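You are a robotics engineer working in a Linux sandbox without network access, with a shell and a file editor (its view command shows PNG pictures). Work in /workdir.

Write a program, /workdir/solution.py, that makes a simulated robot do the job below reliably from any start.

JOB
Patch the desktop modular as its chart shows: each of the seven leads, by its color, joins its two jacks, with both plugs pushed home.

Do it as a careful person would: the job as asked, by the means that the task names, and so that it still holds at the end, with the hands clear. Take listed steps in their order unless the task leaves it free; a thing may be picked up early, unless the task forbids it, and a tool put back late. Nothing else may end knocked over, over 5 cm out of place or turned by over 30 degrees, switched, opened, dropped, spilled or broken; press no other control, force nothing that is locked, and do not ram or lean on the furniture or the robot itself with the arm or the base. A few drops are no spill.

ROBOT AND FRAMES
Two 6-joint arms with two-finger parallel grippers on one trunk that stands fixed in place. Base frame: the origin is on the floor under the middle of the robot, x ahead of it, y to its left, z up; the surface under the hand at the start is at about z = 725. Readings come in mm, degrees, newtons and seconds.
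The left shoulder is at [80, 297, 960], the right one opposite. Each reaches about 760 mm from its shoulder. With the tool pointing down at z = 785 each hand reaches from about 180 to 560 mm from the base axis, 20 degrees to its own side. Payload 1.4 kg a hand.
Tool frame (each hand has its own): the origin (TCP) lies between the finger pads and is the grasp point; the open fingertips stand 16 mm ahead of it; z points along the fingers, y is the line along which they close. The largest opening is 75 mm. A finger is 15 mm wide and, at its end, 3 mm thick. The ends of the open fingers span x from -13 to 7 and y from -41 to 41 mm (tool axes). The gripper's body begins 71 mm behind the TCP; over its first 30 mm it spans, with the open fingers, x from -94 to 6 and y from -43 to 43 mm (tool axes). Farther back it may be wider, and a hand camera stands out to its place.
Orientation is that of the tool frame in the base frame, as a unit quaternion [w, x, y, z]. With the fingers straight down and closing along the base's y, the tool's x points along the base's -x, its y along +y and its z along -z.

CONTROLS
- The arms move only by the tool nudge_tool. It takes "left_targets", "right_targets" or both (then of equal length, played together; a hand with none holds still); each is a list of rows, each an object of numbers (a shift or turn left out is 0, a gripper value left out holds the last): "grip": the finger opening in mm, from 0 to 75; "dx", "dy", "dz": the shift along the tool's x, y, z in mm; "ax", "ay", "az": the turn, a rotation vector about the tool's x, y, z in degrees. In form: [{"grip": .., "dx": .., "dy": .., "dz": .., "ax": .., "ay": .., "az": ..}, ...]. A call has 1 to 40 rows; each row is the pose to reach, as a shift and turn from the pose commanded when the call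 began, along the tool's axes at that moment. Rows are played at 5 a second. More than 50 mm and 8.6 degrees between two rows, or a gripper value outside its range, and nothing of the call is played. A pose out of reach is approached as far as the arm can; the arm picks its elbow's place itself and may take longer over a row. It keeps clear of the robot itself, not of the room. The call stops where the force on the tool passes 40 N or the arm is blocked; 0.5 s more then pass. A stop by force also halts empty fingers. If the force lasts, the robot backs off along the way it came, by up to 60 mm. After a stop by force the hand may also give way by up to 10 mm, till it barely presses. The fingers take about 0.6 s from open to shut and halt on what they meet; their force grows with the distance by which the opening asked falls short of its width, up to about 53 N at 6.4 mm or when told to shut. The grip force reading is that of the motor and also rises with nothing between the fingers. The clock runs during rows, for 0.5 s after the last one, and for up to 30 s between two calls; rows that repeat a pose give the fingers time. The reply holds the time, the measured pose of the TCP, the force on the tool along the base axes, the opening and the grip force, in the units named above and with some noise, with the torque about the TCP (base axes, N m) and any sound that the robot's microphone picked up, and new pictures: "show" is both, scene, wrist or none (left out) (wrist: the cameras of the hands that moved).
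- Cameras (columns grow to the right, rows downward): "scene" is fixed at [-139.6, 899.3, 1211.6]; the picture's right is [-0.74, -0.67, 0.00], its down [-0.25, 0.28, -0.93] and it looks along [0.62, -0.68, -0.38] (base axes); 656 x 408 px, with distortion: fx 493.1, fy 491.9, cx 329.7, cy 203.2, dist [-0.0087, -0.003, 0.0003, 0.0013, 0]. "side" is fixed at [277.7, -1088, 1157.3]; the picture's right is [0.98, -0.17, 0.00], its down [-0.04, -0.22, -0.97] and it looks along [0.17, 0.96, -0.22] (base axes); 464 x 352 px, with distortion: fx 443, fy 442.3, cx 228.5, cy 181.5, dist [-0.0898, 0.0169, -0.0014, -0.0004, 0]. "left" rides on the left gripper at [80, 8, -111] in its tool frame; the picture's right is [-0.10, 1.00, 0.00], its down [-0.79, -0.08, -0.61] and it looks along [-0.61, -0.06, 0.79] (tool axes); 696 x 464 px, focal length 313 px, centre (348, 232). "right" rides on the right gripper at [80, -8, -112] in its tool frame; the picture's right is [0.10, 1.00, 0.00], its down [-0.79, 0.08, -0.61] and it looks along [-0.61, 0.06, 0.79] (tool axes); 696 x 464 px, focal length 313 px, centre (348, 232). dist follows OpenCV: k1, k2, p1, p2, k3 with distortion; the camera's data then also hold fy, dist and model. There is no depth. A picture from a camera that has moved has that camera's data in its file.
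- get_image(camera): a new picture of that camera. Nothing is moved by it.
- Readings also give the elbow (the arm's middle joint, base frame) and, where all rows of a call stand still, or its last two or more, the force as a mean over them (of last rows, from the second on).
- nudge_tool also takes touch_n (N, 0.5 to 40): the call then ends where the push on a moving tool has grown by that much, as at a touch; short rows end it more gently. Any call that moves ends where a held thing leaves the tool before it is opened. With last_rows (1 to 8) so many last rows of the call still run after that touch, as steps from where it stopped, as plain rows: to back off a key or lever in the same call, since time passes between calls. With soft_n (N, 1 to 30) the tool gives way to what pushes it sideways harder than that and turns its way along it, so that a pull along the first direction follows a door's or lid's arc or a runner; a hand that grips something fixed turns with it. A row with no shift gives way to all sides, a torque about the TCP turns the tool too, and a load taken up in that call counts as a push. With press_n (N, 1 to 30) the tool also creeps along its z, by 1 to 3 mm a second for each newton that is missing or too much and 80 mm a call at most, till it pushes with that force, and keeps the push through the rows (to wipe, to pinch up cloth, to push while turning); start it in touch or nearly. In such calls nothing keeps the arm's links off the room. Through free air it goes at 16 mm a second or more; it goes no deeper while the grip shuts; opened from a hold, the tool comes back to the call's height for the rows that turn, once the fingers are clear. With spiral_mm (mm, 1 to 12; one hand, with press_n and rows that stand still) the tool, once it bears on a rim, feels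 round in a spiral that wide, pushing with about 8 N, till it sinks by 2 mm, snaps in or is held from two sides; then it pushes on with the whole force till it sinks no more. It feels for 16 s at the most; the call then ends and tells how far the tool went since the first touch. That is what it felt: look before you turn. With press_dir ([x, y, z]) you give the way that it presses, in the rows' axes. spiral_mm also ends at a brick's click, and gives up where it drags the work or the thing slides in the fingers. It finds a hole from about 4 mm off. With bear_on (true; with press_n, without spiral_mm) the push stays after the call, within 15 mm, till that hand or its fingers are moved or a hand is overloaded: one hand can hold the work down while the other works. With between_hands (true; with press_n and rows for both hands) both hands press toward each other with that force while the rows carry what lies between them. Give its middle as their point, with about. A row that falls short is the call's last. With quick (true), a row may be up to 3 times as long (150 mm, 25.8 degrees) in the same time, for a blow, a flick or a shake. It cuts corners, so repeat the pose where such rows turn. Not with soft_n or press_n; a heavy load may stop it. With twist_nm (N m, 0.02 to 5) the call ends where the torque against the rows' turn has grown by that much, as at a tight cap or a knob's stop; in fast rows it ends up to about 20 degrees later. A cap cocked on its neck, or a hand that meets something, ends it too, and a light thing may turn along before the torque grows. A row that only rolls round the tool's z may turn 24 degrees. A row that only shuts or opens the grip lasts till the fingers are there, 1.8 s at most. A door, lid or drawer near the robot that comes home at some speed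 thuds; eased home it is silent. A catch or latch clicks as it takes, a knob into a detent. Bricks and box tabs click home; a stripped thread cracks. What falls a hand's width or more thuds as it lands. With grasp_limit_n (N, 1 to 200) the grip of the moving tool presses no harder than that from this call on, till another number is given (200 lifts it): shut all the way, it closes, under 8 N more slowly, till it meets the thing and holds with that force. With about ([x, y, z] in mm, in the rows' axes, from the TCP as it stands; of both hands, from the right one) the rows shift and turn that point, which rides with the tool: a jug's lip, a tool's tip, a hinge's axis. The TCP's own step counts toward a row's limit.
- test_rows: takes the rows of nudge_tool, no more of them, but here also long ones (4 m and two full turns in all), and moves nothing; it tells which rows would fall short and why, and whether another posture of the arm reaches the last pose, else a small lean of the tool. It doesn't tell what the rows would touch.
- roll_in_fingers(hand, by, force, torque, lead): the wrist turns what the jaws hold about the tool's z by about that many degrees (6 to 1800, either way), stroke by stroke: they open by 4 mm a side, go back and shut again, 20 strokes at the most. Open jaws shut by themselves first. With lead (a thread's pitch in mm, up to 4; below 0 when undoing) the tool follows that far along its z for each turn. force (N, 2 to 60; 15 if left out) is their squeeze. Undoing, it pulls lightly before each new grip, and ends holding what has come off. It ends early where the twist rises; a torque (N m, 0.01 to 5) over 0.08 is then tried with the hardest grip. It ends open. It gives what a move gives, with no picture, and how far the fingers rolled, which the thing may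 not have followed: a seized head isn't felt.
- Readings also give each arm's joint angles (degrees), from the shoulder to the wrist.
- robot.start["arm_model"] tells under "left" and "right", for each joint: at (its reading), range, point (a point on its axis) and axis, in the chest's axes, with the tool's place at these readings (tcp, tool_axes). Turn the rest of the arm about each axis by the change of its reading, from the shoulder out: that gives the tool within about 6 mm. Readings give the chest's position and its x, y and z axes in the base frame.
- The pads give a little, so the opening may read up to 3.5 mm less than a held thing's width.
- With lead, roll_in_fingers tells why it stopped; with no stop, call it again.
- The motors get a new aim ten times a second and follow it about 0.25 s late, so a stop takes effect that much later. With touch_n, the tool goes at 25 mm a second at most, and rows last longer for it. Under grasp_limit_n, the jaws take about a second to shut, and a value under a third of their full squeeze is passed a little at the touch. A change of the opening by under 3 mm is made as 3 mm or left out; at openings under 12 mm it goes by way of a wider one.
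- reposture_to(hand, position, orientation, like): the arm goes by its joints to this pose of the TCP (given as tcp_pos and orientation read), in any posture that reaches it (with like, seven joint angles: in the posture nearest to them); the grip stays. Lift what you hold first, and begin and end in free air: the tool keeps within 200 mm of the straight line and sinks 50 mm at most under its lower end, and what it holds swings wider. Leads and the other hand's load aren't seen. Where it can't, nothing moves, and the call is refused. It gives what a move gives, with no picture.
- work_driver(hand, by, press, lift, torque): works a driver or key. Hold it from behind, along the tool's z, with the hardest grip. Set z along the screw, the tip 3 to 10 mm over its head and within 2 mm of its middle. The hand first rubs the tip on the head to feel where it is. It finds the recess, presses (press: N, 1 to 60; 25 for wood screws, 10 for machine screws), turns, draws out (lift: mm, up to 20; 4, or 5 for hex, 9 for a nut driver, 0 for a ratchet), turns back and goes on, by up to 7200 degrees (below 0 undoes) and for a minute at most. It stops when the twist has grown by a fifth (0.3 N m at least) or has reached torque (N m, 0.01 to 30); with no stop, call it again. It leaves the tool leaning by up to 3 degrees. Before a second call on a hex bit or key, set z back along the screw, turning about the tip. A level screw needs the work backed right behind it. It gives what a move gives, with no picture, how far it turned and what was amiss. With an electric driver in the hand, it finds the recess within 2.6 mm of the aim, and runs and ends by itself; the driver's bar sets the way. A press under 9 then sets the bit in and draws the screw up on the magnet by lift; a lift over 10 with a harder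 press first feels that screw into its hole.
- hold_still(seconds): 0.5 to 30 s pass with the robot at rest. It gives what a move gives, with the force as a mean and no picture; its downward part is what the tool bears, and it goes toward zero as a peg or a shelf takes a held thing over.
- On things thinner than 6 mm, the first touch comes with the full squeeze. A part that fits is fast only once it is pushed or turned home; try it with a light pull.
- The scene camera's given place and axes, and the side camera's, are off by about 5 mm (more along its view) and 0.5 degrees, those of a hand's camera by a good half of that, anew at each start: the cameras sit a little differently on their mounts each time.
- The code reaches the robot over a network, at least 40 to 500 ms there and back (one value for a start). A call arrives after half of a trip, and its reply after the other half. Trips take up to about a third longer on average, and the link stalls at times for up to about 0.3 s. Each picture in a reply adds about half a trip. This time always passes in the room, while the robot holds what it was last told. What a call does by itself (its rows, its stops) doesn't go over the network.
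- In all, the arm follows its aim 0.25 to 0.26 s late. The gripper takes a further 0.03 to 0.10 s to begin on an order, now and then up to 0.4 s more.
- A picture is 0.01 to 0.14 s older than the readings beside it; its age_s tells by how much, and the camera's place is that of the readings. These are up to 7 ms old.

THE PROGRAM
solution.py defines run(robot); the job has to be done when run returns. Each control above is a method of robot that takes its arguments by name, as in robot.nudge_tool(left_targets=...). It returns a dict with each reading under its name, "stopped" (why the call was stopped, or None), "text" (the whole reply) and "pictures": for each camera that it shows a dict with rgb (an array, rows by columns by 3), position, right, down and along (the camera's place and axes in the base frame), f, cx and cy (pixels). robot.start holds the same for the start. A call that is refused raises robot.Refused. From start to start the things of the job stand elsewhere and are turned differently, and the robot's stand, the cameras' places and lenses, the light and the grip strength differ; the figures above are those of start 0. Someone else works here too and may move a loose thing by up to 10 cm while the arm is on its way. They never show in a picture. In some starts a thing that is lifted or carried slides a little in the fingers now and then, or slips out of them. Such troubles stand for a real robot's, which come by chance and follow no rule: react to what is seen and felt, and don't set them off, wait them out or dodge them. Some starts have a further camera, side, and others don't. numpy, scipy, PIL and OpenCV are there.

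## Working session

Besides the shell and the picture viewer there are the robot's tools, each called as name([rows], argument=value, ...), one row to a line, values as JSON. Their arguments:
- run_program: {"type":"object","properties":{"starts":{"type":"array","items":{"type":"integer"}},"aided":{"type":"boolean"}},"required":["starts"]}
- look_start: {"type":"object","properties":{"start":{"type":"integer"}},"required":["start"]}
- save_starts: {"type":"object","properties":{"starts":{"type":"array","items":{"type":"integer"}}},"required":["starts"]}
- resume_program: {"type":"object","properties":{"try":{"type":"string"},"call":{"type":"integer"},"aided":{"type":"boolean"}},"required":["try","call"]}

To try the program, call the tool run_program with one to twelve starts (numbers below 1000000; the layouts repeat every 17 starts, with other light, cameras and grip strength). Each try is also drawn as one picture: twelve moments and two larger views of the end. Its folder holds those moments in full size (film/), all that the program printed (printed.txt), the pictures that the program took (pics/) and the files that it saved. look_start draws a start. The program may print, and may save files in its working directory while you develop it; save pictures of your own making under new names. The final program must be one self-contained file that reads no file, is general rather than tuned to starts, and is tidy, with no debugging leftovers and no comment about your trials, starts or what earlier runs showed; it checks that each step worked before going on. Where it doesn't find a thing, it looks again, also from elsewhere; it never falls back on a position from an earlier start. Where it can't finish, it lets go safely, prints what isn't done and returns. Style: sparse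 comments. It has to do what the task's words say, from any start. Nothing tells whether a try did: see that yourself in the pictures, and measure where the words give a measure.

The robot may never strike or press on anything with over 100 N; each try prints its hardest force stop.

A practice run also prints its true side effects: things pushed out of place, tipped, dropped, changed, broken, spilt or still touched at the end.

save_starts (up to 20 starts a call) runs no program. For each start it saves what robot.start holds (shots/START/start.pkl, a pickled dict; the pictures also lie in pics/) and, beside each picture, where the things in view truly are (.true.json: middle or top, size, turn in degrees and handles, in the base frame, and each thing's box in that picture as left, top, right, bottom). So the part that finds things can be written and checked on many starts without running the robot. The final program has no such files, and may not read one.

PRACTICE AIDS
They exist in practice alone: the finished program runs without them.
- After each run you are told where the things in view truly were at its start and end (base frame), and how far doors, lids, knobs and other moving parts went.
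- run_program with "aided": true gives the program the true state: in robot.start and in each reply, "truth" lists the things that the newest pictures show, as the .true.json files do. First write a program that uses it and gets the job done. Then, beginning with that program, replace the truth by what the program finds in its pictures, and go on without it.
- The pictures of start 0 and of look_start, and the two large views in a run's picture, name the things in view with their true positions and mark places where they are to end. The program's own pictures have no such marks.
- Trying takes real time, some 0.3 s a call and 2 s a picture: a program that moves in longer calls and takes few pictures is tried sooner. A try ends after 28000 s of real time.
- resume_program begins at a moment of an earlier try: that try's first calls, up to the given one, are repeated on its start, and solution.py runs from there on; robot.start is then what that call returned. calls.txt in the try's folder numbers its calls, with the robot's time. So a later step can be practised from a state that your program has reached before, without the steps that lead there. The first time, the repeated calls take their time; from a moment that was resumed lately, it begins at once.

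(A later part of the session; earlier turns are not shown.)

```bash
cd /workdir && sed -n 560,1080p solution.py
```

```text
            slope = sum(np.atleast_3d(sample(field, pixels)) * normal[:, None]
                        for field, normal in zip(tinting if coloured else shading, normals.T))
            layer += ((slope.clip(None, 0) if coloured else slope) ** 2).sum((1, 2)).reshape(layer.shape)
    weights = np.exp(score - score.max())
    return placed(*(np.average(values, weights=weights) for values in grid))


def lying(guess, table):
    """Prior for a plug that lies on the table or on something there."""
    def prior(plug):
        shift, swing = plug.point - guess.point, wrap(plug.yaw - guess.yaw)
        sunk = table + np.array([BARREL[2], BARREL[3], PIN[3]]) - plug.at(np.array([BARREL[0], 0, PIN[1]]))[:, 2]
        return np.r_[shift / [25, 25, 8], plug.way[2] / (4 * DEG), swing / (25 * DEG), sunk.clip(0)]
    return prior


def standing(mouth, gap):
    """Prior for a plug that stands straight in the jack with that mouth, about so far short of home."""
    def prior(plug):
        return np.r_[(plug.point[0] + gap) / 10, (plug.at(10) - mouth)[1:] / 0.7, plug.way[1:] / 0.03]
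    return prior


def hanging(mouth):
    """Prior for a plug that hangs by its tip in the jack with that mouth."""
    def prior(plug):
        gap = (mouth - plug.point) @ plug.way
        return np.r_[(gap - 25) / 3, (plug.at(gap) - mouth) / 1.2, (plug.way[1:] - [0, 0.2]) / [0.25, 0.12]]
    return prior


def cord_ahead(view, plug, colour):
    """How far the lead's colour goes on from the barrel in the plug's own way, 0 to 1."""
    side, reach = unit(np.cross(plug.way, view.pose.t - plug.point)), np.arange(32, 80, 2.0)
    light = 0.6 * np.median(sample(view.smooth, view.project(plug.at(np.arange(-25, -5)))).max(axis=1))
    fan = np.outer(0.3 * reach - 5, np.linspace(-1, 1, 31))
    points = plug.at(reach + MIDDLE)[:, None] + np.multiply.outer(fan, side)
    like = likeness(sample(view.smooth, view.project(points), cv2.BORDER_CONSTANT), colour, light)
    return like.mean(axis=0).max()


def distinct(plugs, apart=13):
    kept = []
    for plug in plugs:
        if all(plug.distance(other) > apart for other in kept):
            kept.append(plug)
    return kept


def spot_plugs(view, colour, level):
    """Rough places of the plugs of that colour that lie at about that level."""
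    ground = cv2.morphologyEx(view.smooth.max(axis=2), cv2.MORPH_OPEN, np.ones((45, 45), np.uint8))
    like = likeness(view.smooth, colour, np.clip(2.1 * ground, 70, 170))
    mask = cv2.morphologyEx((like > 0.5).astype(np.uint8), cv2.MORPH_CLOSE, np.ones((3, 3), np.uint8))
    depth = cv2.GaussianBlur(cv2.distanceTransform(mask, cv2.DIST_L2, 5), (0, 0), 1.0)
    pixels = np.argwhere((depth > 2.5) & (depth >= cv2.dilate(depth, np.ones((9, 9)))))[:, ::-1]
    middles = view.on_level(pixels, level)
    distance = (middles - view.pose.t) @ view.pose.R[:, 2]
    radius = depth[pixels[:, 1], pixels[:, 0]] * distance / view.f
    # Along and across from the barrel's middle, and how much the colour is expected there.
    along, across, weight = np.array([(s, y, 1.0) for s in (-10, -3, 3, 10) for y in (-5, 0, 5)]
                                     + [(s, 0, 1.0) for s in (-18, -22, -26, -31)]
                                     + [(s, 0, -1.0 if COLOURS[colour] else -0.2) for s in (25, 30, 35, 40)]
                                     + [(s, y, -1.0) for s in (-30, -23, 24, 30) for y in (-6, 6)]
                                     + [(s, y, -0.5) for s in (-10, 0, 10) for y in (-10.5, 10.5)]).T
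    # The lead's other plug may lie close along one side.
    weights = [weight] + [np.where((side * across > 5.5) & (along < 20), 0.2 * weight, weight) for side in (1, -1)]
    ways = np.array([heading(yaw) for yaw in np.arange(0, 360, 6) * DEG])[:, None]
    spots = []
    for middle, size in zip(middles, radius):
        if not 3.8 < size < 17 or (middle - view.pose.t) @ view.pose.R[:, 2] > 480:
            continue
        sides = unit(np.cross(ways, view.pose.t - middle))
        for aside, weight in zip((0, -size / 2, size / 2), weights[:3 if size > 8.5 else 1]):
            centres = middle + ways * np.arange(-15, 16, 3.0)[:, None] + sides * aside
            places = centres[:, :, None] + (ways * along[:, None] + sides * across[:, None])[:, None]
            score = sample(like, view.project(places).reshape(-1, len(weight), 2), cv2.BORDER_CONSTANT) @ weight
            best = np.unravel_index(score.argmax(), centres.shape[:2])
            if score.max() > 8:
                way = ways[best[0], 0]
                spots.append((score.max(), Plug(centres[best] - MIDDLE * way, way)))
    return distinct((plug for _, plug in sorted(spots, key=lambda spot: -spot[0])), 10)


def convincing(found):
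    return found["barrel"] > 0.45 and sum(found.values()) - found["barrel"] > 2.3 + 3 * max(0.6 - found["barrel"], 0)


def has_colour(view, plug, colour):
    """Whether the shaded parts of the plug, which glare has not changed, are nearest to that colour."""
    if COLOURS[colour] is None:
        return True
    side = unit(np.cross(plug.way, view.pose.t - plug.point))
    points = plug.at(np.arange(-32, -6, 1.5))[:, None] + np.outer(np.linspace(-6, 6, 13), side)
    colours = sample(view.smooth, view.project(points.reshape(-1, 3)))
    colours = colours[likeness(colours, colour, 0) > 0.5]
    if len(colours) < 20:
        return False
    doubts = hue_doubts(hsv(np.median(colours[np.argsort(colours[:, 1])[:len(colours) // 3]], axis=0))[0])
    return min(doubts, key=doubts.get) == colour


class Trouble(Exception):
    """A step that did not work."""


def tool_axes(yaw, tilt, roll=0.0):
    """Fingers down, leaning by tilt toward the heading yaw."""
    return turn(Z * yaw) @ turn(X * roll) @ turn(-Y * tilt) @ np.diag([-1.0, 1, -1])


class Arm:
    """One arm. Its poses are true ones: the readings corrected by the offsets found from the panel."""

    PLAY = np.array([0.35, 1.4, 1.1, 1.0, 0.8, 0.7]) * DEG
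    MARGIN = np.array([5, 5, 4, 3, 5, 3]) * DEG
    STIFFNESS = np.array([80, 80, 80, 14, 14, 14]) * 1000.0
    MOST_LAG = 17 * DEG
    # The hand's camera has to stay ahead of the robot's stand or above it: x and z.
    STAND = np.array([199.0, 892.0])

    def __init__(self, robot, side):
        start = robot.start
        self.robot, self.side = robot, side
        self.chain = Chain(start["arm_model"][side], Pose(np.array(start["chest axes"]).T, start["chest position"]))
        self.offset, self.gains, self.snaps = np.zeros(6), np.ones(3), 0
        self.note(start)
        self.mount = self.rated_mount = self.reading.inv() @ View(start["pictures"][side]).read
        self.aim, self.usual = None, self.q

    def note(self, reply):
        w, x, y, z = reply[self.side + "_orientation"]
        self.reading = Pose(Rotation.from_quat([x, y, z, w]).as_matrix(), reply[self.side + "_tcp_pos"])
        self.q = self.chain.inverse(self.reading, np.array(reply[self.side + "_joint angles"])[Chain.JOINTS] * DEG)[0]
        self.force = np.array(reply[self.side + "_contact_force"])
        self.width = reply[self.side + "_gripper_width"]
        self.stopped = reply.get("stopped")
        self.fell_short = "out of reach" in reply.get("text", "")
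        self.snaps += any("heard" in line and "snap" in line for line in reply.get("text", "").splitlines())

    @property
    def pose(self):
        return self.chain.forward(self.q + self.offset)[0]

    def joints_for(self, goal, near=None):
        q, miss = self.chain.inverse(goal, (self.q if near is None else near) + self.offset)
        return q - self.offset, miss

    def slack(self, goal, bend=0.0):
        """How far the joints stay from their limits and the elbow above that bend; below zero if out of reach."""
        q, miss = self.joints_for(goal, self.usual)
        room = np.minimum(q - self.chain.limits[:, 0], self.chain.limits[:, 1] - q) - self.MARGIN
        free = (self.chain.forward(q)[0](self.rated_mount.t)[::2] - self.STAND).max()
        return min(room.min(), free * DEG, q[2] - bend) if miss < 0.5 else -1.0

    def look(self):
        reply = self.robot.get_image(camera=self.side)
        view = View(reply["pictures"][self.side], self.gains)
        view.arm = self
        view.q = self.q = self.chain.inverse(view.read @ self.rated_mount.inv(), self.q)[0]
        view.pose = self.pose @ self.mount
        return view

    def anchor(self):
        """Make the commanded pose known, if it is not, without going anywhere."""
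        if self.aim is None:
            q, goal = self.q, self.chain.forward(self.q)[0]
            x, y, z, w = Rotation.from_matrix(goal.R).as_quat()
            with suppress(self.robot.Refused):
                self.note(self.robot.reposture_to(hand=self.side, position=goal.t.tolist(), orientation=[w, x, y, z]))
            self.aim = q

    def between(self, first, last):
        """Joint angles that lead to the last ones in steps that a row can take."""
        step = self.chain.forward(first)[0].error_to(self.chain.forward(last)[0])
        if np.linalg.norm(step[:3]) < 47 and np.linalg.norm(step[3:]) < 8.2 * DEG:
            return [last]
        return self.between(first, (first + last) / 2) + self.between((first + last) / 2, last)

    def play(self, aims, grip=None):
        """Command these joint angles row by row; tells whether the arm followed to the end."""
        self.anchor()
        aims = [self.aim, *np.clip(aims, self.chain.limits[:, 0] + DEG, self.chain.limits[:, 1] - DEG)]
        rows = [row for first, last in zip(aims, aims[1:]) for row in self.between(first, last)]
        for first in range(0, len(rows), 40):
            self.anchor()
            origin, batch = self.chain.forward(self.aim)[0].inv(), rows[first:first + 40]
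            steps = [origin @ self.chain.forward(aim)[0] for aim in batch]
            targets = [dict(zip(("dx", "dy", "dz", "ax", "ay", "az"), np.r_[step.t, rotvec(step.R) / DEG].tolist()))
                       for step in steps]
            if grip is not None:
                targets[0]["grip"] = float(grip)
            self.note(self.robot.nudge_tool(**{self.side + "_targets": targets}))
            self.aim = batch[-1]
            if self.stopped or self.fell_short:
                self.aim = self.q if "now the measured one" in str(self.stopped) else None
                if self.stopped or np.abs(self.q - batch[-1]).max() > 5 * DEG:
                    return False
        return True

    def follow(self, aims, grip=None):
        if not self.play(aims, grip):
            raise Trouble(f"the {self.side} arm was stopped: {self.stopped or 'out of reach'}")

    def route(self, goals, step):
        """Joint angles along straight lines through the goals. The tool turns the way round that the joints allow."""
        path, place = [self.q], self.pose.t
        for goal in goals:
            first = path[-1]
            last, miss = min((self.joints_for(goal, near) for near in (first, self.usual)), key=lambda found: found[1])
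            if miss > 40:
                raise Trouble(f"the {self.side} arm cannot reach its goal")
            count = int(max(np.linalg.norm(goal.t - place) / step, np.abs(last - first).max() / (7 * DEG))) + 1
            for part in np.arange(1, count + 1) / count:
                q = first + part * (last - first)
                axes = self.chain.forward(q + self.offset)[0].R
                path.append(self.joints_for(Pose(axes, place + part * (goal.t - place)), q)[0])
            place = goal.t

    def lead(self, path):
        """Aims that run ahead of a joint path by what friction holds back."""
        return path[1:] + self.PLAY * np.clip(np.diff(path, axis=0) / (0.1 * DEG), -1, 1)

    def move(self, *goals, step=25.0, rest=1, grip=None):
        aims = self.lead(self.route(goals, step))
        self.follow(list(aims) + [aims[-1]] * rest, grip)

    def travel(self, goal, height=870.0, **options):
        """Go to the goal by way of that height."""
        stops = [pose.shifted(Z * (height - pose.t[2])) for pose in (self.pose, goal) if pose.t[2] < height - 5]
        self.move(*stops, goal, step=35, **options)

        self.anchor()
        self.play([self.aim] * 3, opening)

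    def creep(self, goal):
        """One small step to the goal, with each joint led by the lag that it has shown."""
        self.anchor()
        wanted = self.joints_for(goal)[0]
        error, lag = wanted - self.q, self.aim - self.q
        way = np.sign(error)
        engaged = way * lag > 0.5 * self.PLAY
        ahead = way * np.where(engaged, np.minimum(way * lag, 1.7 * self.PLAY), 0.8 * self.PLAY)
        moves = np.abs(error) > np.where(engaged, 0.03, 0.15) * DEG
        self.follow([np.where(moves, wanted + ahead, self.q + np.clip(lag, -0.7 * self.PLAY, 0.7 * self.PLAY))] * 2)

    def push(self, goals, way, point, force):
        """Go on that way from each goal in turn, and press at the point with this force."""
        aims = []
        for goal in goals:
            q = self.joints_for(goal)[0]
            onward = self.joints_for(goal.shifted(3 * way), q)[0] - q
            wrench = np.r_[force, np.cross(point - goal.t, force)]
            spring = self.chain.forward(q + self.offset)[1].T @ wrench / self.STIFFNESS
            spring *= min(1, self.MOST_LAG / (np.abs(spring).max() + 1e-9))
            aims += [q + self.PLAY * np.clip(onward / (0.1 * DEG), -1, 1) + spring] * 2
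        return self.play(aims)

    def relax(self):
        if self.aim is not None:
            self.play(np.linspace(self.aim, self.q, 4)[1:])

    def settle(self, goal, tolerance=1.0, tries=6):
        for _ in range(tries):
            error = self.pose.error_to(goal)
            if np.linalg.norm(error[:3]) < tolerance and np.linalg.norm(error[3:]) < 1.5 * DEG:
                break
            self.creep(goal)


FINGERTIPS = np.array([[5, 39.5, 16], [5, -39.5, 16]])


def find_fingertips(views):
    """Pixels of the open fingers' tips, which stay dark while the ground behind them changes, or None."""
    gray, steps, tips = np.max([view.gray for view in views], axis=0), np.arange(-22, 22.1, 0.25), []
    for centre in views[0].project(FINGERTIPS, views[0].arm.mount):
        patch = sample(gray, centre + np.stack(np.meshgrid(steps, steps), -1))
        dark, light = np.percentile(patch, (4, 60))
        labels, _ = ndimage.label(patch < (dark + light) / 2)
        rows, columns = np.nonzero(labels == np.bincount(labels[-1], minlength=2)[1:].argmax() + 1)
        if light < dark + 25 or not len(rows) or not 0 < rows.min() < 150:
            return None
        tips.append(centre + steps[0] + 0.25 * np.array([columns[rows < rows.min() + 12].mean(), rows.min()]))
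    return np.array(tips)


class Survey:
    """The panel's place and the arms' joint offsets, fitted to all views of the panel."""

    def __init__(self, arms):
        self.arms, self.sights, self.tips = arms, [], []
        self.x = np.r_[520.0, 170.0, PANEL_Z, 0.0, np.zeros(12 * len(arms))]
        self.spread = np.r_[1e3, 1e3, 2.0, 1.0, np.tile(np.r_[
            np.array([1.2, 1.2, 1.2, 2.5, 2.5, 2.5]) * DEG, [2.5] * 3, [0.3 * DEG] * 3], len(arms))]
        self.prior = self.x.copy()

    @staticmethod
    def frame(x):
        return Pose(turn(Z * x[3]), x[:3])

    @property
    def panel(self):
        return self.frame(self.x)

    def own(self, x, arm):
        first = 4 + 12 * self.arms.index(arm)
        return x[first:first + 6], arm.rated_mount.moved(x[first + 6:first + 12])

    def misses(self, x):
        rows = []
        for arm, q, camera in self.sights:
            offset, mount = self.own(x, arm)
            tool, jacobian = arm.chain.forward(q + offset)
            rows.append(np.linalg.solve(jacobian, tool.error_to(self.frame(x) @ camera @ mount.inv())) / (0.25 * DEG))
        for view, pixels in self.tips:
            rows.append((view.project(FINGERTIPS, self.own(x, view.arm)[1]) - pixels).ravel() / 0.6)
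        return np.concatenate(rows + [(x - self.prior) / self.spread])

    def add(self, view, camera):
        self.sights.append((view.arm, view.q, camera))
        self.refit()

    def refit(self):
        self.x = least_squares(self.misses, self.x, x_scale=self.spread.clip(None, 10), max_nfev=12, ftol=1e-4).x
        for arm in self.arms:
            arm.offset, arm.mount = self.own(self.x, arm)


class Bench:
    """The two arms, and what their cameras tell about the panel, the chart and the loose plugs."""

    def __init__(self, robot):
        self.robot = robot
        self.left, self.right = self.arms = [Arm(robot, "left"), Arm(robot, "right")]
        self.survey = Survey(self.arms)
        self.panel_print, self.active = None, self.right
        self.loose = {colour: [] for colour in COLOURS}
        self.chart, self.seated, self.snapped, self.home = {}, {}, set(), set()
        self.setbacks, self.grasps, self.picked_at, self.carrying = Counter(), 0, None, False

    @property
    def panel(self):
        return self.survey.panel

    @property
    def table(self):
        return self.panel.t[2] - FACE_HALF[1] + 1

    def jacks_of(self, colour):
        return [jack for jack in self.seated if self.seated[jack] == colour]

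    def park(self, arm):
        side = 1 if arm is self.left else -1
        arm.travel(Pose(tool_axes(0, 15 * DEG), [290, side * 440, 960]), 920)

    def use(self, arm):
        if self.active is not arm:
            self.park(self.active)
            self.active = arm
        return arm

    def facing(self, back, across, height, yaw=0.0, tilt=40.0, roll=0.0):
        """A tool pose before the panel, with angles in degrees."""
        axes = tool_axes(yaw * DEG, tilt * DEG, roll * DEG)
        return self.panel @ Pose(axes, [-back, across, height - self.panel.t[2]])

    def find_panel(self):
        arm = self.use(self.left)
        for across in (170, 60, 280, 120, 230):
            arm.move(Pose(tool_axes(0, 40 * DEG), [330, across, 930]), step=35, rest=4, grip=0)
            view = arm.look()
            camera, seen = find_jack_grid(view)
            if seen.sum() >= 15:
                break
        else:
            raise Trouble("the synthesizer's panel was not found")
        self.survey.add(view, camera)
        for back, height in ((175, 895), (195, 905), (160, 880), (215, 920)):
            arm.move(self.facing(back, 0, height), rest=4)
            view = arm.look()
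            camera, seen = find_jack_grid(view)
            if seen.all():
                break
        else:
            raise Trouble("not all jacks could be seen")
        self.panel_print = PanelPrint(view, camera)
        arm.gains = white_balance(view, camera)
        self.survey.add(view, camera)

    def sight_panel(self, view, search=12.0):
        """The camera's pose in the panel's frame, or None."""
        found = self.panel_print.locate(view, self.panel.inv() @ view.pose, search)
        return found and found[0]

    def calibrate(self, arm, stations):
        views = []
        for station in stations:
            goal = self.facing(*station)
            if arm.slack(goal) < 0:
                continue
            self.use(arm).move(goal, step=35, rest=4, grip=75)
            view = arm.look()
            views.append(view)
            known = sum(sight[0] is arm for sight in self.survey.sights)
            guess = self.panel.inv() @ view.pose if known else find_jack_grid(view)[0]
            if guess is None:
                continue
            found = [self.panel_print.locate(view, guess.shifted(Y * PITCH * shift)) for shift in (0, 1, -1)]
            if any(found):
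                camera = max(filter(None, found), key=lambda match: match[1])[0]
                self.survey.add(view, camera)
                if not known:
                    arm.gains = white_balance(view, camera)
        if sum(sight[0] is arm for sight in self.survey.sights) < 3:
            raise Trouble(f"the {arm.side} hand's camera did not make out the panel")
        tips = find_fingertips(views)
        if tips is not None:
            self.survey.tips.append((views[0], tips))
            self.survey.refit()

    def find_chart(self):
        arm, readings = self.use(self.left), []
        for back, across, height, yaw in ((30, 30, 1010, 0), (10, 0, 1025, 0), (30, 120, 1020, 0), (30, -60, 1020, 0),
                                          (60, 60, 1020, 20), (60, 60, 1020, -20), (100, 0, 1040, 0)):
            goal = self.facing(back, across, height, yaw, 65)
            if arm.slack(goal) > 0:
                arm.travel(goal, 990, rest=3, grip=0)
                reading = read_chart(arm.look())
                if reading and reading in readings:
                    arm.move(self.facing(140, across, 990, 0, 20), step=35)
                    return {jack: colour for colour, jacks in reading.items() for jack in jacks}
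                readings.append(reading)
        raise Trouble("the chart could not be read")

    def prepare(self):
        """Find the panel, calibrate both arms on it and read the chart."""
        self.find_panel()
        self.calibrate(self.left, [(170, 170, 900, -25, 35), (100, 190, 860, 0, 25, 15), (90, 60, 850, 10, 45),
                                   (90, -120, 850, 0, 30, -15), (170, -150, 900, 20, 35)])
        chart = self.find_chart()
        self.look_for(COLOURS, [self.panel([-115, across, 0]) for across in (350, 170)])
        self.calibrate(self.right, [(200, -200, 910, 20, 40), (190, -330, 900, 40, 35), (130, -230, 860, 0, 30, 15),
                                    (110, -170, 860, 20, 45), (160, -120, 890, 0, 25, -15), (220, -60, 920, 10, 40)])
        self.look_for(COLOURS, [self.panel([-115, -310, 0])])
        return chart

    def look_down(self, place, shift=0.0):
        """A view of the table round that place, or None if no arm reaches over it."""
        x, y, _ = self.panel.inv()(place)
        arms = sorted(self.arms, key=lambda arm: abs(place[1] - arm.chain.points[0, 1]) - 200 * (arm is self.active))
        for back, tilt in ((25, 5), (60, 15), (110, 25)):
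            goal = self.facing(max(back - x, 70), y + shift, 885, 0, tilt)
            for arm in arms:
                if arm.slack(goal) > 0:
                    self.use(arm).travel(goal, rest=3, grip=GRIP_OPEN)
                    return arm.look()
        return None

    def is_loose(self, view, colour, plug):
        """Whether a plug seen there lies clear of the case and is none of the seated ones."""
        eye, tip = self.panel.inv()([view.pose.t, plug.at(PIN[1])])
        sight_line = eye + np.outer(np.linspace(0.5, 1, 60), tip - eye)
        hidden = (sight_line[:, 0] > 8) & (np.abs(sight_line[:, 1:]) < FACE_HALF).all(axis=1)
        seated = [self.panel(JACKS[jack] - X * out) for jack in self.jacks_of(colour) for out in (15, 28)]
        return (not hidden.any() and tip[0] < 150 and plug.at(MIDDLE)[2] < self.table + 50
                and all(np.linalg.norm(view.project(plug.at(MIDDLE)) - view.project(place)) > 10 for place in seated))

    def plugs_in(self, view, colour, guesses=()):
        """The loose plugs of that colour in the view."""
        fits = []
        for spot in [*spot_plugs(view, colour, self.table + 15), *guesses]:
            for guess in (spot, spot.reversed()):
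                plug, found = fit_plug(view, guess, colour, lying(guess, self.table))
                cord = cord_ahead(view, plug.reversed(), colour) - cord_ahead(view, plug, colour)
                likely = convincing(found) and cord > -0.15 and has_colour(view, plug, colour)
                if likely and self.is_loose(view, colour, plug):
                    fits.append((sum(found.values()) + 3 * cord + 0.3 * plug.way[0], plug))
        return distinct(plug for _, plug in sorted(fits, key=lambda fit: -fit[0]))

    def look_for(self, colours, places, shift=0.0):
        """Look at these places, and note the loose plugs of these colours."""
        for place in places:
            view = self.look_down(place, shift)
            for colour in colours if view else ():
                self.loose[colour] = distinct(self.plugs_in(view, colour) + self.loose[colour], 22)

    def find_plugs(self, colour):
        """Look afresh for the loose plugs of that colour: where they were, then all over the table."""
        wanted = 2 - len(self.jacks_of(colour))
        known, self.loose[colour] = [plug.at(MIDDLE) for plug in self.loose[colour]], []
        middle = np.mean(known, axis=0) if known else (self.picked_at or self.panel).t
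        table = [self.panel([-back, across, 0]) for back in (110, 240) for across in np.arange(-450, 451, 150)]
        table.sort(key=lambda place: np.linalg.norm(place - middle))
        for place, shift in [(place, shift) for shift in (0, 45) for place in known] + [(place, 0) for place in table]:
            self.look_for([colour], [place], shift)
            if len(self.loose[colour]) >= wanted:
                break
        if not self.loose[colour]:
            raise Trouble(f"no loose {colour} plug was found")
        return self.loose[colour]


GRIP_OPEN = 26.0
SHUT = 0.8
GRIP_TILT = 35 * DEG
STEEPEST_GRIP = 41 * DEG
LOWEST_FINGER_POINT = np.array([5.0, 0, 16])
# With a straighter elbow the hand cannot be guided finely enough for a jack.
STEADY_BEND = 60 * DEG
# The tip's depth beyond the jack's first spring, and the most that the collar of a plug at home seems to stand off.
CAUGHT_DEPTH = 12.0
HOME_WITHIN = 3.2
HANGING_GAP = 21.0
# Roll, pitch and yaw (degrees) of the sway that leads a tip into a jack's mouth.
SWAY = np.array([[4, -2, 0], [-4, 0, 2], [4, 1.5, 0], [-4, 0, -2], [0, 0, 0]])
# Force and tip-down nod (degrees), raised step by step while a plug binds in its jack.
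EFFORTS = [(5, 0), (8, 2), (8, 4), (10, 4), (10, 6), (12.5, 5), (12.5, 8), (15, 6), (17.5, 8), (20, 5)]
```

```bash
cd /workdir && sed -n 1080,1604p solution.py
```

```text
# How a lying plug is taken: the fingers' tilt, how far behind the collar, and their turn against the plug.
Grip = namedtuple("Grip", "tilt back twist", defaults=(22.0, 0.0))


def on_barrel(grip):
    return grip.back < -BARREL[0]


def grasp_pose(plug, grip):
    """The tool pose that takes a lying plug, with the fingertips just at the ground."""
    pitch = np.arcsin(plug.way[2])
    axes = tool_axes(plug.yaw + grip.twist, min(grip.tilt + max(pitch, pitch / 2), STEEPEST_GRIP))
    return Pose(axes, plug.at(-grip.back) - Z * 6.5 - axes @ LOWEST_FINGER_POINT)


def hand_points(opening):
    """Points all over the outer faces of the fingers and the gripper's body, in the tool's frame."""
    heights = np.arange(16, -101, -5.0)
    fronts = np.interp(heights, [-50, -38, -26, 16], [-95, -65, -47, -8])
    widths = np.minimum(opening / 2 + 3 + 0.29 * (16 - heights), 43)
    return np.array([(x, side * width, z) for z, front, width in zip(heights, fronts, widths)
                     for x in np.linspace(front, 5, 8) for side in (-1, 0, 1)])


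def swayed(pose, pivot, degrees):
    return Pose(turn(degrees * DEG), pivot) @ pose.shifted(-pivot)


def holds_plug(arm):
    return 9 < arm.width < 16


def require_plug(arm):
    if not holds_plug(arm):
        raise Trouble("the plug has slipped in the fingers")


class Patcher(Bench):
    """Moves plugs from the table into jacks."""

    def clearance(self, pose, opening, jacks=()):
        """How far the hand stays from the case and from the plugs in these jacks."""
        points = (self.panel.inv() @ pose)(hand_points(opening))
        x, y, z = points.T
        room = np.max([-x, np.abs(y) - FACE_HALF[0] - 10, z - FACE_HALF[1]], axis=0).min()
        for jack in jacks:
            off = points - JACKS[jack]
            off[:, 0] -= np.clip(off[:, 0], CONE[0], 0)
            room = min(room, np.linalg.norm(off, axis=1).min() - BARREL[2])
        return room

    def roll_for(self, jack):
        """The lean that keeps the fingers off the plugs in the row above."""
        sides = [JACKS[other, 1] - JACKS[jack, 1] for other in self.seated if JACKS[other, 2] > JACKS[jack, 2]]
        return sum(np.sign(side) * (42 - abs(side)) * DEG for side in sides if abs(side) < PITCH)

    def grip_for(self, jack):
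        """A leaning hand needs more tilt to pass under the case's edge."""
        return Grip(min(GRIP_TILT + 0.25 * abs(self.roll_for(jack)), STEEPEST_GRIP))

    def aimed(self, panel, jack, held, depth):
        """The tool pose that has the held plug's tip that deep in the jack."""
        side = unit(Y - held.way * held.way[1])
        axes = panel.R @ turn(X * self.roll_for(jack)) @ np.array([held.way, side, np.cross(held.way, side)])
        return Pose(axes, panel(JACKS[jack] + X * depth) - axes @ held.at(PIN[1]))

    @staticmethod
    def tip(arm, panel, jack, held):
        """The held plug's tip, measured from the jack's mouth."""
        require_plug(arm)
        return panel.inv()(arm.pose(held.at(PIN[1]))) - JACKS[jack]

    def ease_at_jack(self, arm, jack):
        """The degrees to spare in the arm's joints for plugging that jack."""
        plug = Plug([0, 0, 0], X)
        held = plug.carried(grasp_pose(plug, self.grip_for(jack)).inv())
        poses = (self.aimed(self.panel, jack, held, 25), self.aimed(self.panel, jack, held, -25).shifted(Z * 80),
                 self.flat_grasp(self.panel, jack, -5, 0))
        return min(arm.slack(pose, STEADY_BEND) for pose in poses) / DEG

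    def ease_at_plug(self, arm, plug, grip):
        """The degrees to spare in the arm's joints, or the mm round the hand, for taking that plug."""
        grasp = grasp_pose(plug, grip)
        return min(arm.slack(grasp) / DEG, arm.slack(grasp.shifted(Z * 60)) / DEG,
                   *(self.clearance(grasp.shifted(Z * height), GRIP_OPEN, self.seated) for height in (0, 25, 50)))

    def hover(self, arm, colour, plug, grip):
        """Bring the open fingers over the plug, following it if it has moved; returns it and the camera's place."""
        for _ in range(4):
            self.use(arm).travel(grasp_pose(plug, grip).shifted(Z * 50), 850, rest=3, grip=GRIP_OPEN)
            view = arm.look()
            # A grip behind the barrel may do with the look from above.
            unseen = None if on_barrel(grip) else plug
            seen = min(self.plugs_in(view, colour, [plug]), key=plug.distance, default=unseen)
            if seen is None:
                break
            self.loose[colour] = distinct([seen] + self.loose[colour], 22)
            if self.ease_at_plug(arm, seen, grip) < -4:
                break
            if seen.distance(plug) < 20 and abs(wrap(seen.yaw - plug.yaw)) < 15 * DEG:
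                return seen, view.pose.t
            plug = seen
        raise Trouble(f"the {colour} plug is not where it was seen")

    @staticmethod
    def touch_down(arm, grasp):
        """Lower the open fingers until they meet the ground; returns how far above the grasp that is."""
        arm.move(grasp.shifted(Z * 18), step=12)
        arm.creep(grasp.shifted(Z * 13))
        arm.settle(grasp.shifted(Z * 8), tolerance=1.5, tries=3)
        for height in (5, 2, -1, -3.5):
            arm.creep(grasp.shifted(Z * height))
            above = arm.pose.t[2] - grasp.t[2]
            if above < -2 or above > height + 7:
                break
        return max(above, -2)

    def pick(self, arm, colour, plug, grip):
        """Grasp and lift the plug; returns its place in the tool's frame.

        Where the fingers stop high, the plug lies higher than it seemed or they stand on something beside it."""
        for aside in (0, 5, -5):
            plug, eye = self.hover(arm, colour, plug, grip)
            grasp = grasp_pose(plug, grip)
            rise = self.touch_down(arm, grasp.shifted(aside * grasp.R[:, 1]))
            if not aside and 2.5 < rise < 9:
                plug = plug.raised(eye, rise)
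                rise = self.touch_down(arm, grasp_pose(plug, grip))
            arm.relax()
            if rise < 3:
                arm.set_grip(0)
                self.grasps += 1
                if holds_plug(arm) or not on_barrel(grip) and SHUT < arm.width < 16:
                    break
                arm.set_grip(GRIP_OPEN)
        else:
            raise Trouble(f"the fingers did not get hold of the {colour} plug")
        plug = plug.raised(eye, 0.7 * rise)
        self.picked_at = grasp_pose(plug, grip)
        self.carrying, held = True, plug.carried(arm.pose.inv())
        arm.move(arm.pose.shifted(Z * 30), step=10, rest=0)
        return Plug(held.point * [1, 0, 1], held.way * [1, 0, 1])

    def local_panel(self, view):
        """The panel's pose as the arm's readings have it near the view's place."""
        camera = self.sight_panel(view)
        return view.pose @ camera.inv() if camera else self.panel

    def check(self, arm, colour, grasped, trust):
        """The panel's pose and the plug's place in the fingers, seen afresh."""
        require_plug(arm)
        view = arm.look()
        held = fit_held(view.from_pose(arm.mount), colour, grasped, trust)
        return self.local_panel(view), held

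    def approach(self, arm, panel, jack, held, depths):
        """Creep toward the jack, pausing where the tip strays from its axis."""
        for depth in depths:
            for _ in range(3):
                arm.creep(self.aimed(panel, jack, held, depth))
                if depth >= 0 or np.linalg.norm(self.tip(arm, panel, jack, held)[1:]) < 1.5 - 0.3 * depth:
                    break

    def deepest(self, jack, held):
        """How deep to push the held plug: past the jack's first spring, as far as the hand has room, else zero."""
        for depth, room in ((17.5, 2), (16, 1), (14, -2)):
            if self.clearance(self.aimed(self.panel, jack, held, depth), 13) > room:
                return depth
        return 0

    def insert(self, arm, colour, grasped, jack):
        """Carry the held plug to the jack and push it in far enough to stay there."""
        require_plug(arm)
        panel, start = self.panel, arm.pose
        above = self.aimed(panel, jack, grasped, -35)
        above = above.shifted(Z * (860 - above.t[2]))
        onward = start.moved(start.error_to(above) * 0.2)
        arm.move(onward.shifted(Z * (860 - onward.t[2])), above, self.aimed(panel, jack, grasped, -26), step=20, rest=2)
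        panel, held = self.check(arm, colour, grasped, 3)
        for trust, *miss in ((3, 0, 0), (1, 0, 0), (3, 0, 1.5), (1, 0, -1.5), (3, 2, 0), (1, -2, 0)):
            if not self.deepest(jack, held):
                raise Trouble("the plug has turned in the fingers")
            self.approach(arm, panel, jack, held, (-22, -18, -14, -10.5, -7.5))
            panel, held = self.check(arm, colour, grasped, trust)
            if self.enter(arm, panel.shifted(panel.R @ np.r_[0, miss] + 0.4 * Z), jack, held):
                for _ in range(3):
                    self.push_in(arm, panel, jack, held, 15, self.deepest(jack, held))
                    panel, held = self.check(arm, colour, grasped, trust)
                    depth, *off = self.tip(arm, panel, jack, held)
                    if np.linalg.norm(off) > 3.5 or depth < 3:
                        break
                    if depth > CAUGHT_DEPTH:
                        return
            arm.relax()
            arm.move(self.aimed(panel, jack, held, -26), step=6)
        raise Trouble(f"the {colour} plug did not go into its jack")

    def enter(self, arm, panel, jack, held):
        """Set the tip gently on the jack and sway it into the mouth; tells whether it went in."""
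        ahead, mouth = panel.R[:, 0], panel(JACKS[jack])
        self.approach(arm, panel, jack, held, (-5, -2.5, 0))
        arm.push([arm.pose], ahead, arm.pose(held.at(PIN[1])), 3 * ahead)
        for force in (3, 4, 5, None):
            depth, *off = self.tip(arm, panel, jack, held)
            if depth > 4.5 or np.linalg.norm(off) > 5 or not force:
                break
            goal = self.aimed(panel, jack, held, max(depth, 0) + 0.5)
            if not arm.push([swayed(goal, mouth, panel.R @ sway) for sway in SWAY], ahead, mouth, force * ahead):
                return False
        # With the tip well in, the hand may have sunk off the jack's axis.
        return depth > 3.5 and np.linalg.norm(off) < (10 if depth > 5 else 5)

    def push_in(self, arm, panel, jack, held, most, enough=np.inf):
        """Push the held plug on, working it where it binds, until it is deep enough or snaps home."""
        ahead, mouth, snaps, effort, stuck = panel.R[:, 0], panel(JACKS[jack]), arm.snaps, 0, False
        for _ in range(30):
            depth, (force, nod) = self.tip(arm, panel, jack, held)[0], EFFORTS[effort]
            goal = self.aimed(panel, jack, held, depth + 3 - 0.15 * force)
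            while nod > 0 and self.clearance(self.panel @ panel.inv() @ swayed(goal, mouth, panel.R @ Y * nod), 13) < 1:
                nod -= 1
            sways = [(4, nod, 0), (-4, nod, 1.5), (4, nod / 2, -1.5), (-4, -1.5, 0)] * int(stuck) + [(0, 0, 0)]
            goals = [swayed(goal, mouth, panel.R @ sway) for sway in sways]
            went = arm.push(goals, ahead, mouth, force * (ahead - 0.05 * Z))
            reached = self.tip(arm, panel, jack, held)[0]
            stuck = reached < depth + 1.2
            effort += stuck
            spent = effort == len(EFFORTS) or EFFORTS[effort][0] > most
            if spent or not went or arm.snaps > snaps or reached - 0.2 * force > enough:
                break
        arm.relax()
        if arm.snaps > snaps:
            self.snapped.add(jack)

    def let_go(self, arm, opening=GRIP_OPEN):
        self.carrying = False
        arm.set_grip(opening)

    def release(self, arm, jack):
        self.let_go(arm, GRIP_OPEN - 4)
        pose, ahead = arm.pose, self.panel.R[:, 0]
        up = self.panel.R @ turn(X * self.roll_for(jack))[:, 2]
        arm.move(pose.shifted(20 * up - 14 * ahead), pose.shifted(70 * up - 35 * ahead), step=12, rest=0)

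    def flat_grasp(self, panel, jack, gap, flatter):
        """A grasp of a plug that stands in its jack, with the fingers lying flat enough for a firm push."""
        roll, tilt = self.roll_for(jack), (58 if JACKS[jack, 2] > 0 else 50) + flatter
        return panel @ Pose(tool_axes(0, tilt * DEG, roll), JACKS[jack] + turn(X * roll) @ [-gap - 26, 0, 6])

    def regrasp(self, arm, grasp, jack):
        up, ahead = self.panel.R @ turn(X * self.roll_for(jack))[:, 2], self.panel.R[:, 0]
        arm.move(grasp.shifted(70 * up - 30 * ahead), grasp.shifted(16 * up - 4 * ahead), step=14, grip=GRIP_OPEN)
        arm.settle(grasp)
        arm.set_grip(0)
        self.grasps += 1

    def push_home(self, arm, panel, jack, gap, attempt):
        """Grasp the plug anew and push it home; tells whether the fingers found it."""
        self.regrasp(arm, self.flat_grasp(panel, jack, gap, 2 * attempt), jack)
        found = holds_plug(arm)
        if found:
            self.push_in(arm, panel, jack, Plug(JACKS[jack] - X * gap, X).carried(arm.pose.inv() @ panel), 20)
        self.release(arm, jack)
        return found

    def take_out(self, arm, panel, jack, plug):
        """Grasp a plug that hangs by its tip, to have it laid on the table."""
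        colour, grip = self.seated[jack], Grip(STEEPEST_GRIP)
        place = self.free_place(colour, plug.carried(panel), arm, grip, arm)
        self.picked_at, self.loose[colour] = grasp_pose(place, grip), [place] + self.loose[colour]
        grasp = self.flat_grasp(panel, jack, -26, -9).shifted(panel.R @ (plug.at(-22) - JACKS[jack]))
        self.use(arm).travel(grasp.shifted(Z * 80 - 30 * panel.R[:, 0]), 860)
        self.regrasp(arm, grasp, jack)
        self.carrying = True

    def plug_at(self, view, jack):
        """That jack's plug, or None if it is not made out. All is in the panel's frame."""
        mouth, colour = JACKS[jack], self.seated[jack]

        def merit(fit):
            return sum(fit[1][part] for part in ("barrel", "front", "rear", "cone"))

        def straight(gap):
            return fit_plug(view, Plug(mouth - X * gap, X), colour, standing(mouth, gap))

        def askew(aside, droop):
            way = unit(np.array([1, aside, droop]))
            return fit_plug(view, Plug(mouth - 25 * way, way), colour, hanging(mouth))

        plug, found = max(map(straight, (0, 6, 12, 18, 24)), key=merit)
        clear = found["barrel"] > 0.5 and found["front"] + found["rear"] + found["cone"] > 1.6
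        if not (clear and -plug.point[0] < HANGING_GAP or jack in self.snapped):
            hung, found = max((askew(*slopes) for slopes in product((-0.25, 0, 0.25), (0.1, 0.3))), key=merit)
            if convincing(found) and -hung.point[0] > HANGING_GAP:
                return hung
        return Plug(mouth + X * plug.point[0], X) if clear else None

    @staticmethod
    def is_empty(view, jack):
        return any(np.linalg.norm(dark_spots(view)[:, :2] - view.project(JACKS[jack]), axis=1) < 2.5)

    def inspect(self, arm, jack):
        """That jack's plug in the panel's frame, or None if no view shows it, and the panel's pose there."""
        panel, empty = self.panel, 0
        for back, aside, height, yaw, tilt in ((65, 0, 870, 0, 22), (75, 45, 875, -15, 30),
                                               (75, -45, 875, 15, 30), (80, 0, 870, 0, 32)):
            goal = self.facing(back, JACKS[jack, 1] + aside, height, yaw, tilt)
            if arm.slack(goal) < 0:
                continue
            self.use(arm).travel(goal, 860, rest=3, grip=60)
            view = arm.look()
            panel = self.local_panel(view)
            view = view.from_pose(panel.inv() @ view.pose)
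            plug = self.plug_at(view, jack)
            if plug:
                return plug, panel
            empty += self.is_empty(view, jack)
        if empty:
            self.come_out(jack)
        return None, panel

    def come_out(self, jack):
        self.snapped.discard(jack)
        raise Trouble(f"the {self.seated.pop(jack)} plug has come out of its jack")

    def secure(self, arm, jack):
        """Push that jack's plug home, until it has been heard and is seen to be."""
        for attempt in range(5):
            plug, panel = self.inspect(arm, jack)
            gap = -plug.point[0] if plug else 12
            if plug and gap > HOME_WITHIN:
                self.snapped.discard(jack)
            if jack in self.snapped or gap < HOME_WITHIN / 2 and attempt > 1:
                self.home.add(jack)
                return
            if gap > HANGING_GAP:
                self.take_out(arm, panel, jack, plug)
                self.come_out(jack)
            if attempt < 4 and not self.push_home(arm, panel, jack, gap, attempt) and not plug:
                self.come_out(jack)
        raise Trouble(f"a {self.seated[jack]} plug does not go home")

    def lay_down(self, arm, pose):
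        """Lower the fingers from above that pose until they meet the ground, and let go."""
        arm.travel(pose.shifted(Z * 40), 840)
        for height in range(36, -5, -4):
            arm.creep(pose.shifted(Z * height))
            if arm.pose.t[2] > pose.t[2] + height + 4.5:
                break
        arm.relax()
        self.let_go(arm)
        arm.move(arm.pose.shifted(Z * 60), step=15)

    def free_place(self, colour, plug, giver, grip, taker):
        """A clear spot near the plug, within its cord's reach, that suits both arms; as the plug would lie there."""
        anchors = self.panel(JACKS[self.jacks_of(colour)])
        middle = np.clip(plug.point[1], -60, 60) if giver is not taker else plug.point[1]
        views = filter(None, [self.look_down(np.array([self.panel.t[0] - back, middle, 0])) for back in (110, 190)])
        footprint = np.array([(x, y, 0) for x in np.arange(-60, 41, 2.5) for y in np.arange(-30, 31, 2.5)])
        options = []
        for view, back, aside, yaw in product(views, range(80, 230, 15), range(-200, 201, 20), (0, -25, 25)):
            place = Plug([self.panel.t[0] - back, middle + aside, self.table + 7], heading(yaw * DEG))
            pixels = view.project(Pose(turn(Z * place.yaw), place.point)(footprint))
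            if view.sees(pixels).all() and self.panel.inv()(place.point)[0] < -80:
                colours = sample(view.smooth, pixels)
                shades = colours / (colours.sum(1, keepdims=True) + 30)
                clutter = np.percentile(np.linalg.norm(shades - np.median(shades, axis=0), axis=1), 98)
                strain = sum(max(np.linalg.norm(place.point - anchor) - 230, 0) for anchor in anchors)
                options.append((clutter * 20 + place.distance(plug) / 300 + strain / 20 + abs(yaw) / 100, place))
        for _, place in sorted(options, key=lambda option: option[0]):
            # Once it is let go, the cord may turn the plug back, or the way that it trails.
            yaws = np.r_[plug.yaw, place.yaw + np.array([(place.point[1] - plug.point[1]) / 4, -20, 20]) * DEG]
            turned = [Plug(place.point, heading(yaw)) for yaw in yaws.clip(-40 * DEG, 40 * DEG)]
            if (self.ease_at_plug(giver, place, grip) > 0
                    and all(self.ease_at_plug(taker, other, Grip(GRIP_TILT)) > 5 for other in turned)):
                return place
        raise Trouble("there is no free spot that both arms reach")

    def relay(self, colour, plug, taker):
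        """Lay the plug where the taker can grasp it well. It is taken by its barrel, else by its rear or its cord."""
        def merit(way):
            arm, grip = way
            awkward = abs(grip.tilt - GRIP_TILT) / (10 * DEG) + grip.back / 3 + abs(grip.twist) / (8 * DEG)
            return min(self.ease_at_plug(arm, plug, grip), 10) - awkward + 0.5 * (arm is taker)

        angles = list(product((10, 22, 35, 41), (-15, 0, 15)))
        ways = [max(product(self.arms, [Grip(tilt * DEG, back, twist * DEG) for tilt, twist in angles]), key=merit)
                for back in (22, 33, 60)]
        for arm, grip in sorted(ways, key=merit, reverse=True):
            if self.ease_at_plug(arm, plug, grip) < -4:
                continue
            place = self.free_place(colour, plug, arm, grip, taker)
            try:
                self.pick(arm, colour, plug, grip)
            except Trouble:
                self.recover()
                continue
            self.lay_down(arm, grasp_pose(place, grip._replace(twist=0)))
            self.loose[colour] = [place] + [other for other in self.loose[colour] if other.distance(plug) > 22]
            return
        raise Trouble(f"the {colour} plug cannot be taken up")

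    def patch(self, colour, jacks):
        """Put one loose plug of that colour into one of these jacks, or bring it nearer to that."""
        plugs = self.find_plugs(colour)
        plugs.sort(key=lambda plug: abs(self.panel.inv()(plug.point)[1] - JACKS[jacks, 1].mean()))
        plug = plugs[self.setbacks[colour] // 4 % len(plugs)]
        spans = {jack: max(np.linalg.norm((self.panel(JACKS[jack]) - other.point)[:2]) for other in plugs)
                 for jack in jacks}
        jack = max(jacks, key=lambda jack: spans[jack] if spans[jack] < 290 else -spans[jack])
        ways = {(arm, grip): min(self.ease_at_jack(arm, jack), self.ease_at_plug(arm, plug, grip) - 2 * index, 20)
                for arm in self.arms for index, grip in enumerate((self.grip_for(jack), Grip(STEEPEST_GRIP)))}
        arm, grip = way = max(ways, key=lambda way: ways[way] + 5 * (way[0] is self.active and ways[way] > 0))
        if ways[way] <= 0 or self.setbacks[colour] % 4 == 2:
            self.relay(colour, plug, self.arm_for(jack))
            self.setbacks[colour] += self.setbacks[colour] % 4 == 2
            return
        held = self.pick(arm, colour, plug, grip)
        try:
            self.insert(arm, colour, held, jack)
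        except Trouble:
            # A plug that has left the fingers may have stayed in the jack.
            if arm.width > SHUT:
                raise
        self.loose[colour] = [other for other in plugs if other is not plug] or [plug]
        self.seated[jack] = colour
        self.release(arm, jack)
        self.secure(arm, jack)

    def arm_for(self, jack):
        return max(self.arms, key=lambda arm: min(self.ease_at_jack(arm, jack), 15) + 3 * (arm is self.active))

    def recover(self):
        """Lay a held plug back where it was taken, and raise the open hand."""
        arm = self.active
        try:
            arm.relax()
            if self.carrying and arm.width > SHUT:
                arm.move(arm.pose.shifted(-30 * self.panel.R[:, 0]), step=10)
                self.lay_down(arm, self.picked_at)
        except Trouble as trouble:
            print(trouble)
        self.let_go(arm)
        with suppress(Trouble):
            arm.move(arm.pose.shifted(Z * max(10, 860 - arm.pose.t[2]) - 20 * self.panel.R[:, 0]), step=15, rest=0)

    def next_lead(self):
        """The colour to do next and its jacks that are not done, or None.

        A plug in the upper row is in the way of the jack below it, so that one comes first."""
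        jacks = {}
        for jack, colour in self.chart.items():
            if jack not in self.home and self.setbacks[colour] < 12:
                jacks.setdefault(colour, []).append(jack)

        def empty(jack):
            return jack in self.chart and jack not in self.seated

        def urgency(colour):
            hinders = any(empty(jack) and jack + 9 in others for jack in jacks[colour]
                          for other, others in jacks.items() if other != colour)
            frees = any(empty(jack - 9) for jack in jacks[colour])
            places = [abs(self.panel.inv()(plug.point)[1]) for plug in self.loose[colour]]
            return hinders, self.setbacks[colour] // 4, not self.jacks_of(colour), not frees, min(places, default=500)

        return min(jacks.items(), key=lambda item: urgency(item[0]), default=None)

    def review(self):
        """Look over all plugs once more; those that do not seem home are no longer counted as such."""
        gaps = {jack: [] for jack in self.home}
        for across in (-140, -50, 50, 140):
            goal = self.facing(75, across, 880, 0, 26)
            arm = self.use(max(self.arms, key=lambda arm: min(arm.slack(goal), 5 * DEG) + DEG * (arm is self.active)))
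            arm.travel(goal, rest=3, grip=75)
            view = arm.look()
            view = view.from_pose(self.local_panel(view).inv() @ view.pose)
            for jack in gaps:
                plug = abs(JACKS[jack, 1] - across) < 100 and self.plug_at(view, jack)
                gaps[jack] += [-plug.point[0]] if plug else []
        self.home = {jack for jack, seen in gaps.items() if seen and np.median(seen) < HOME_WITHIN}

    def work(self):
        self.chart = self.prepare()
        reviewed = None
        for _ in range(150):
            colour, jacks = self.next_lead() or (None, [])
            seated = [jack for jack in jacks if jack in self.seated]
            try:
                if seated:
                    self.secure(self.arm_for(seated[0]), seated[0])
                elif jacks:
                    self.patch(colour, jacks)
                elif reviewed != self.grasps:
                    reviewed = self.grasps
                    self.review()
                else:
                    return
            except (Trouble, self.robot.Refused) as trouble:
                self.setbacks[colour] += 1
                self.recover()

    def finish(self):
        """Let go, put the hand aside and tell what is not done."""
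        try:
            if self.carrying:
                self.recover()
            self.park(self.active)
        except (Trouble, self.robot.Refused) as trouble:
            print(trouble)
        if not self.chart:
            print("not done: no lead is patched")
        for jack, colour in self.chart.items():
            if jack not in self.home:
                row = "upper" if jack < 9 else "lower"
                print(f"not done: no {colour} plug is home in jack {jack % 9 + 1} of the {row} row")


def run(robot):
    job = Patcher(robot)
    try:
        job.work()
    except (Trouble, robot.Refused) as trouble:
        print(trouble)
    finally:
        job.finish()
```

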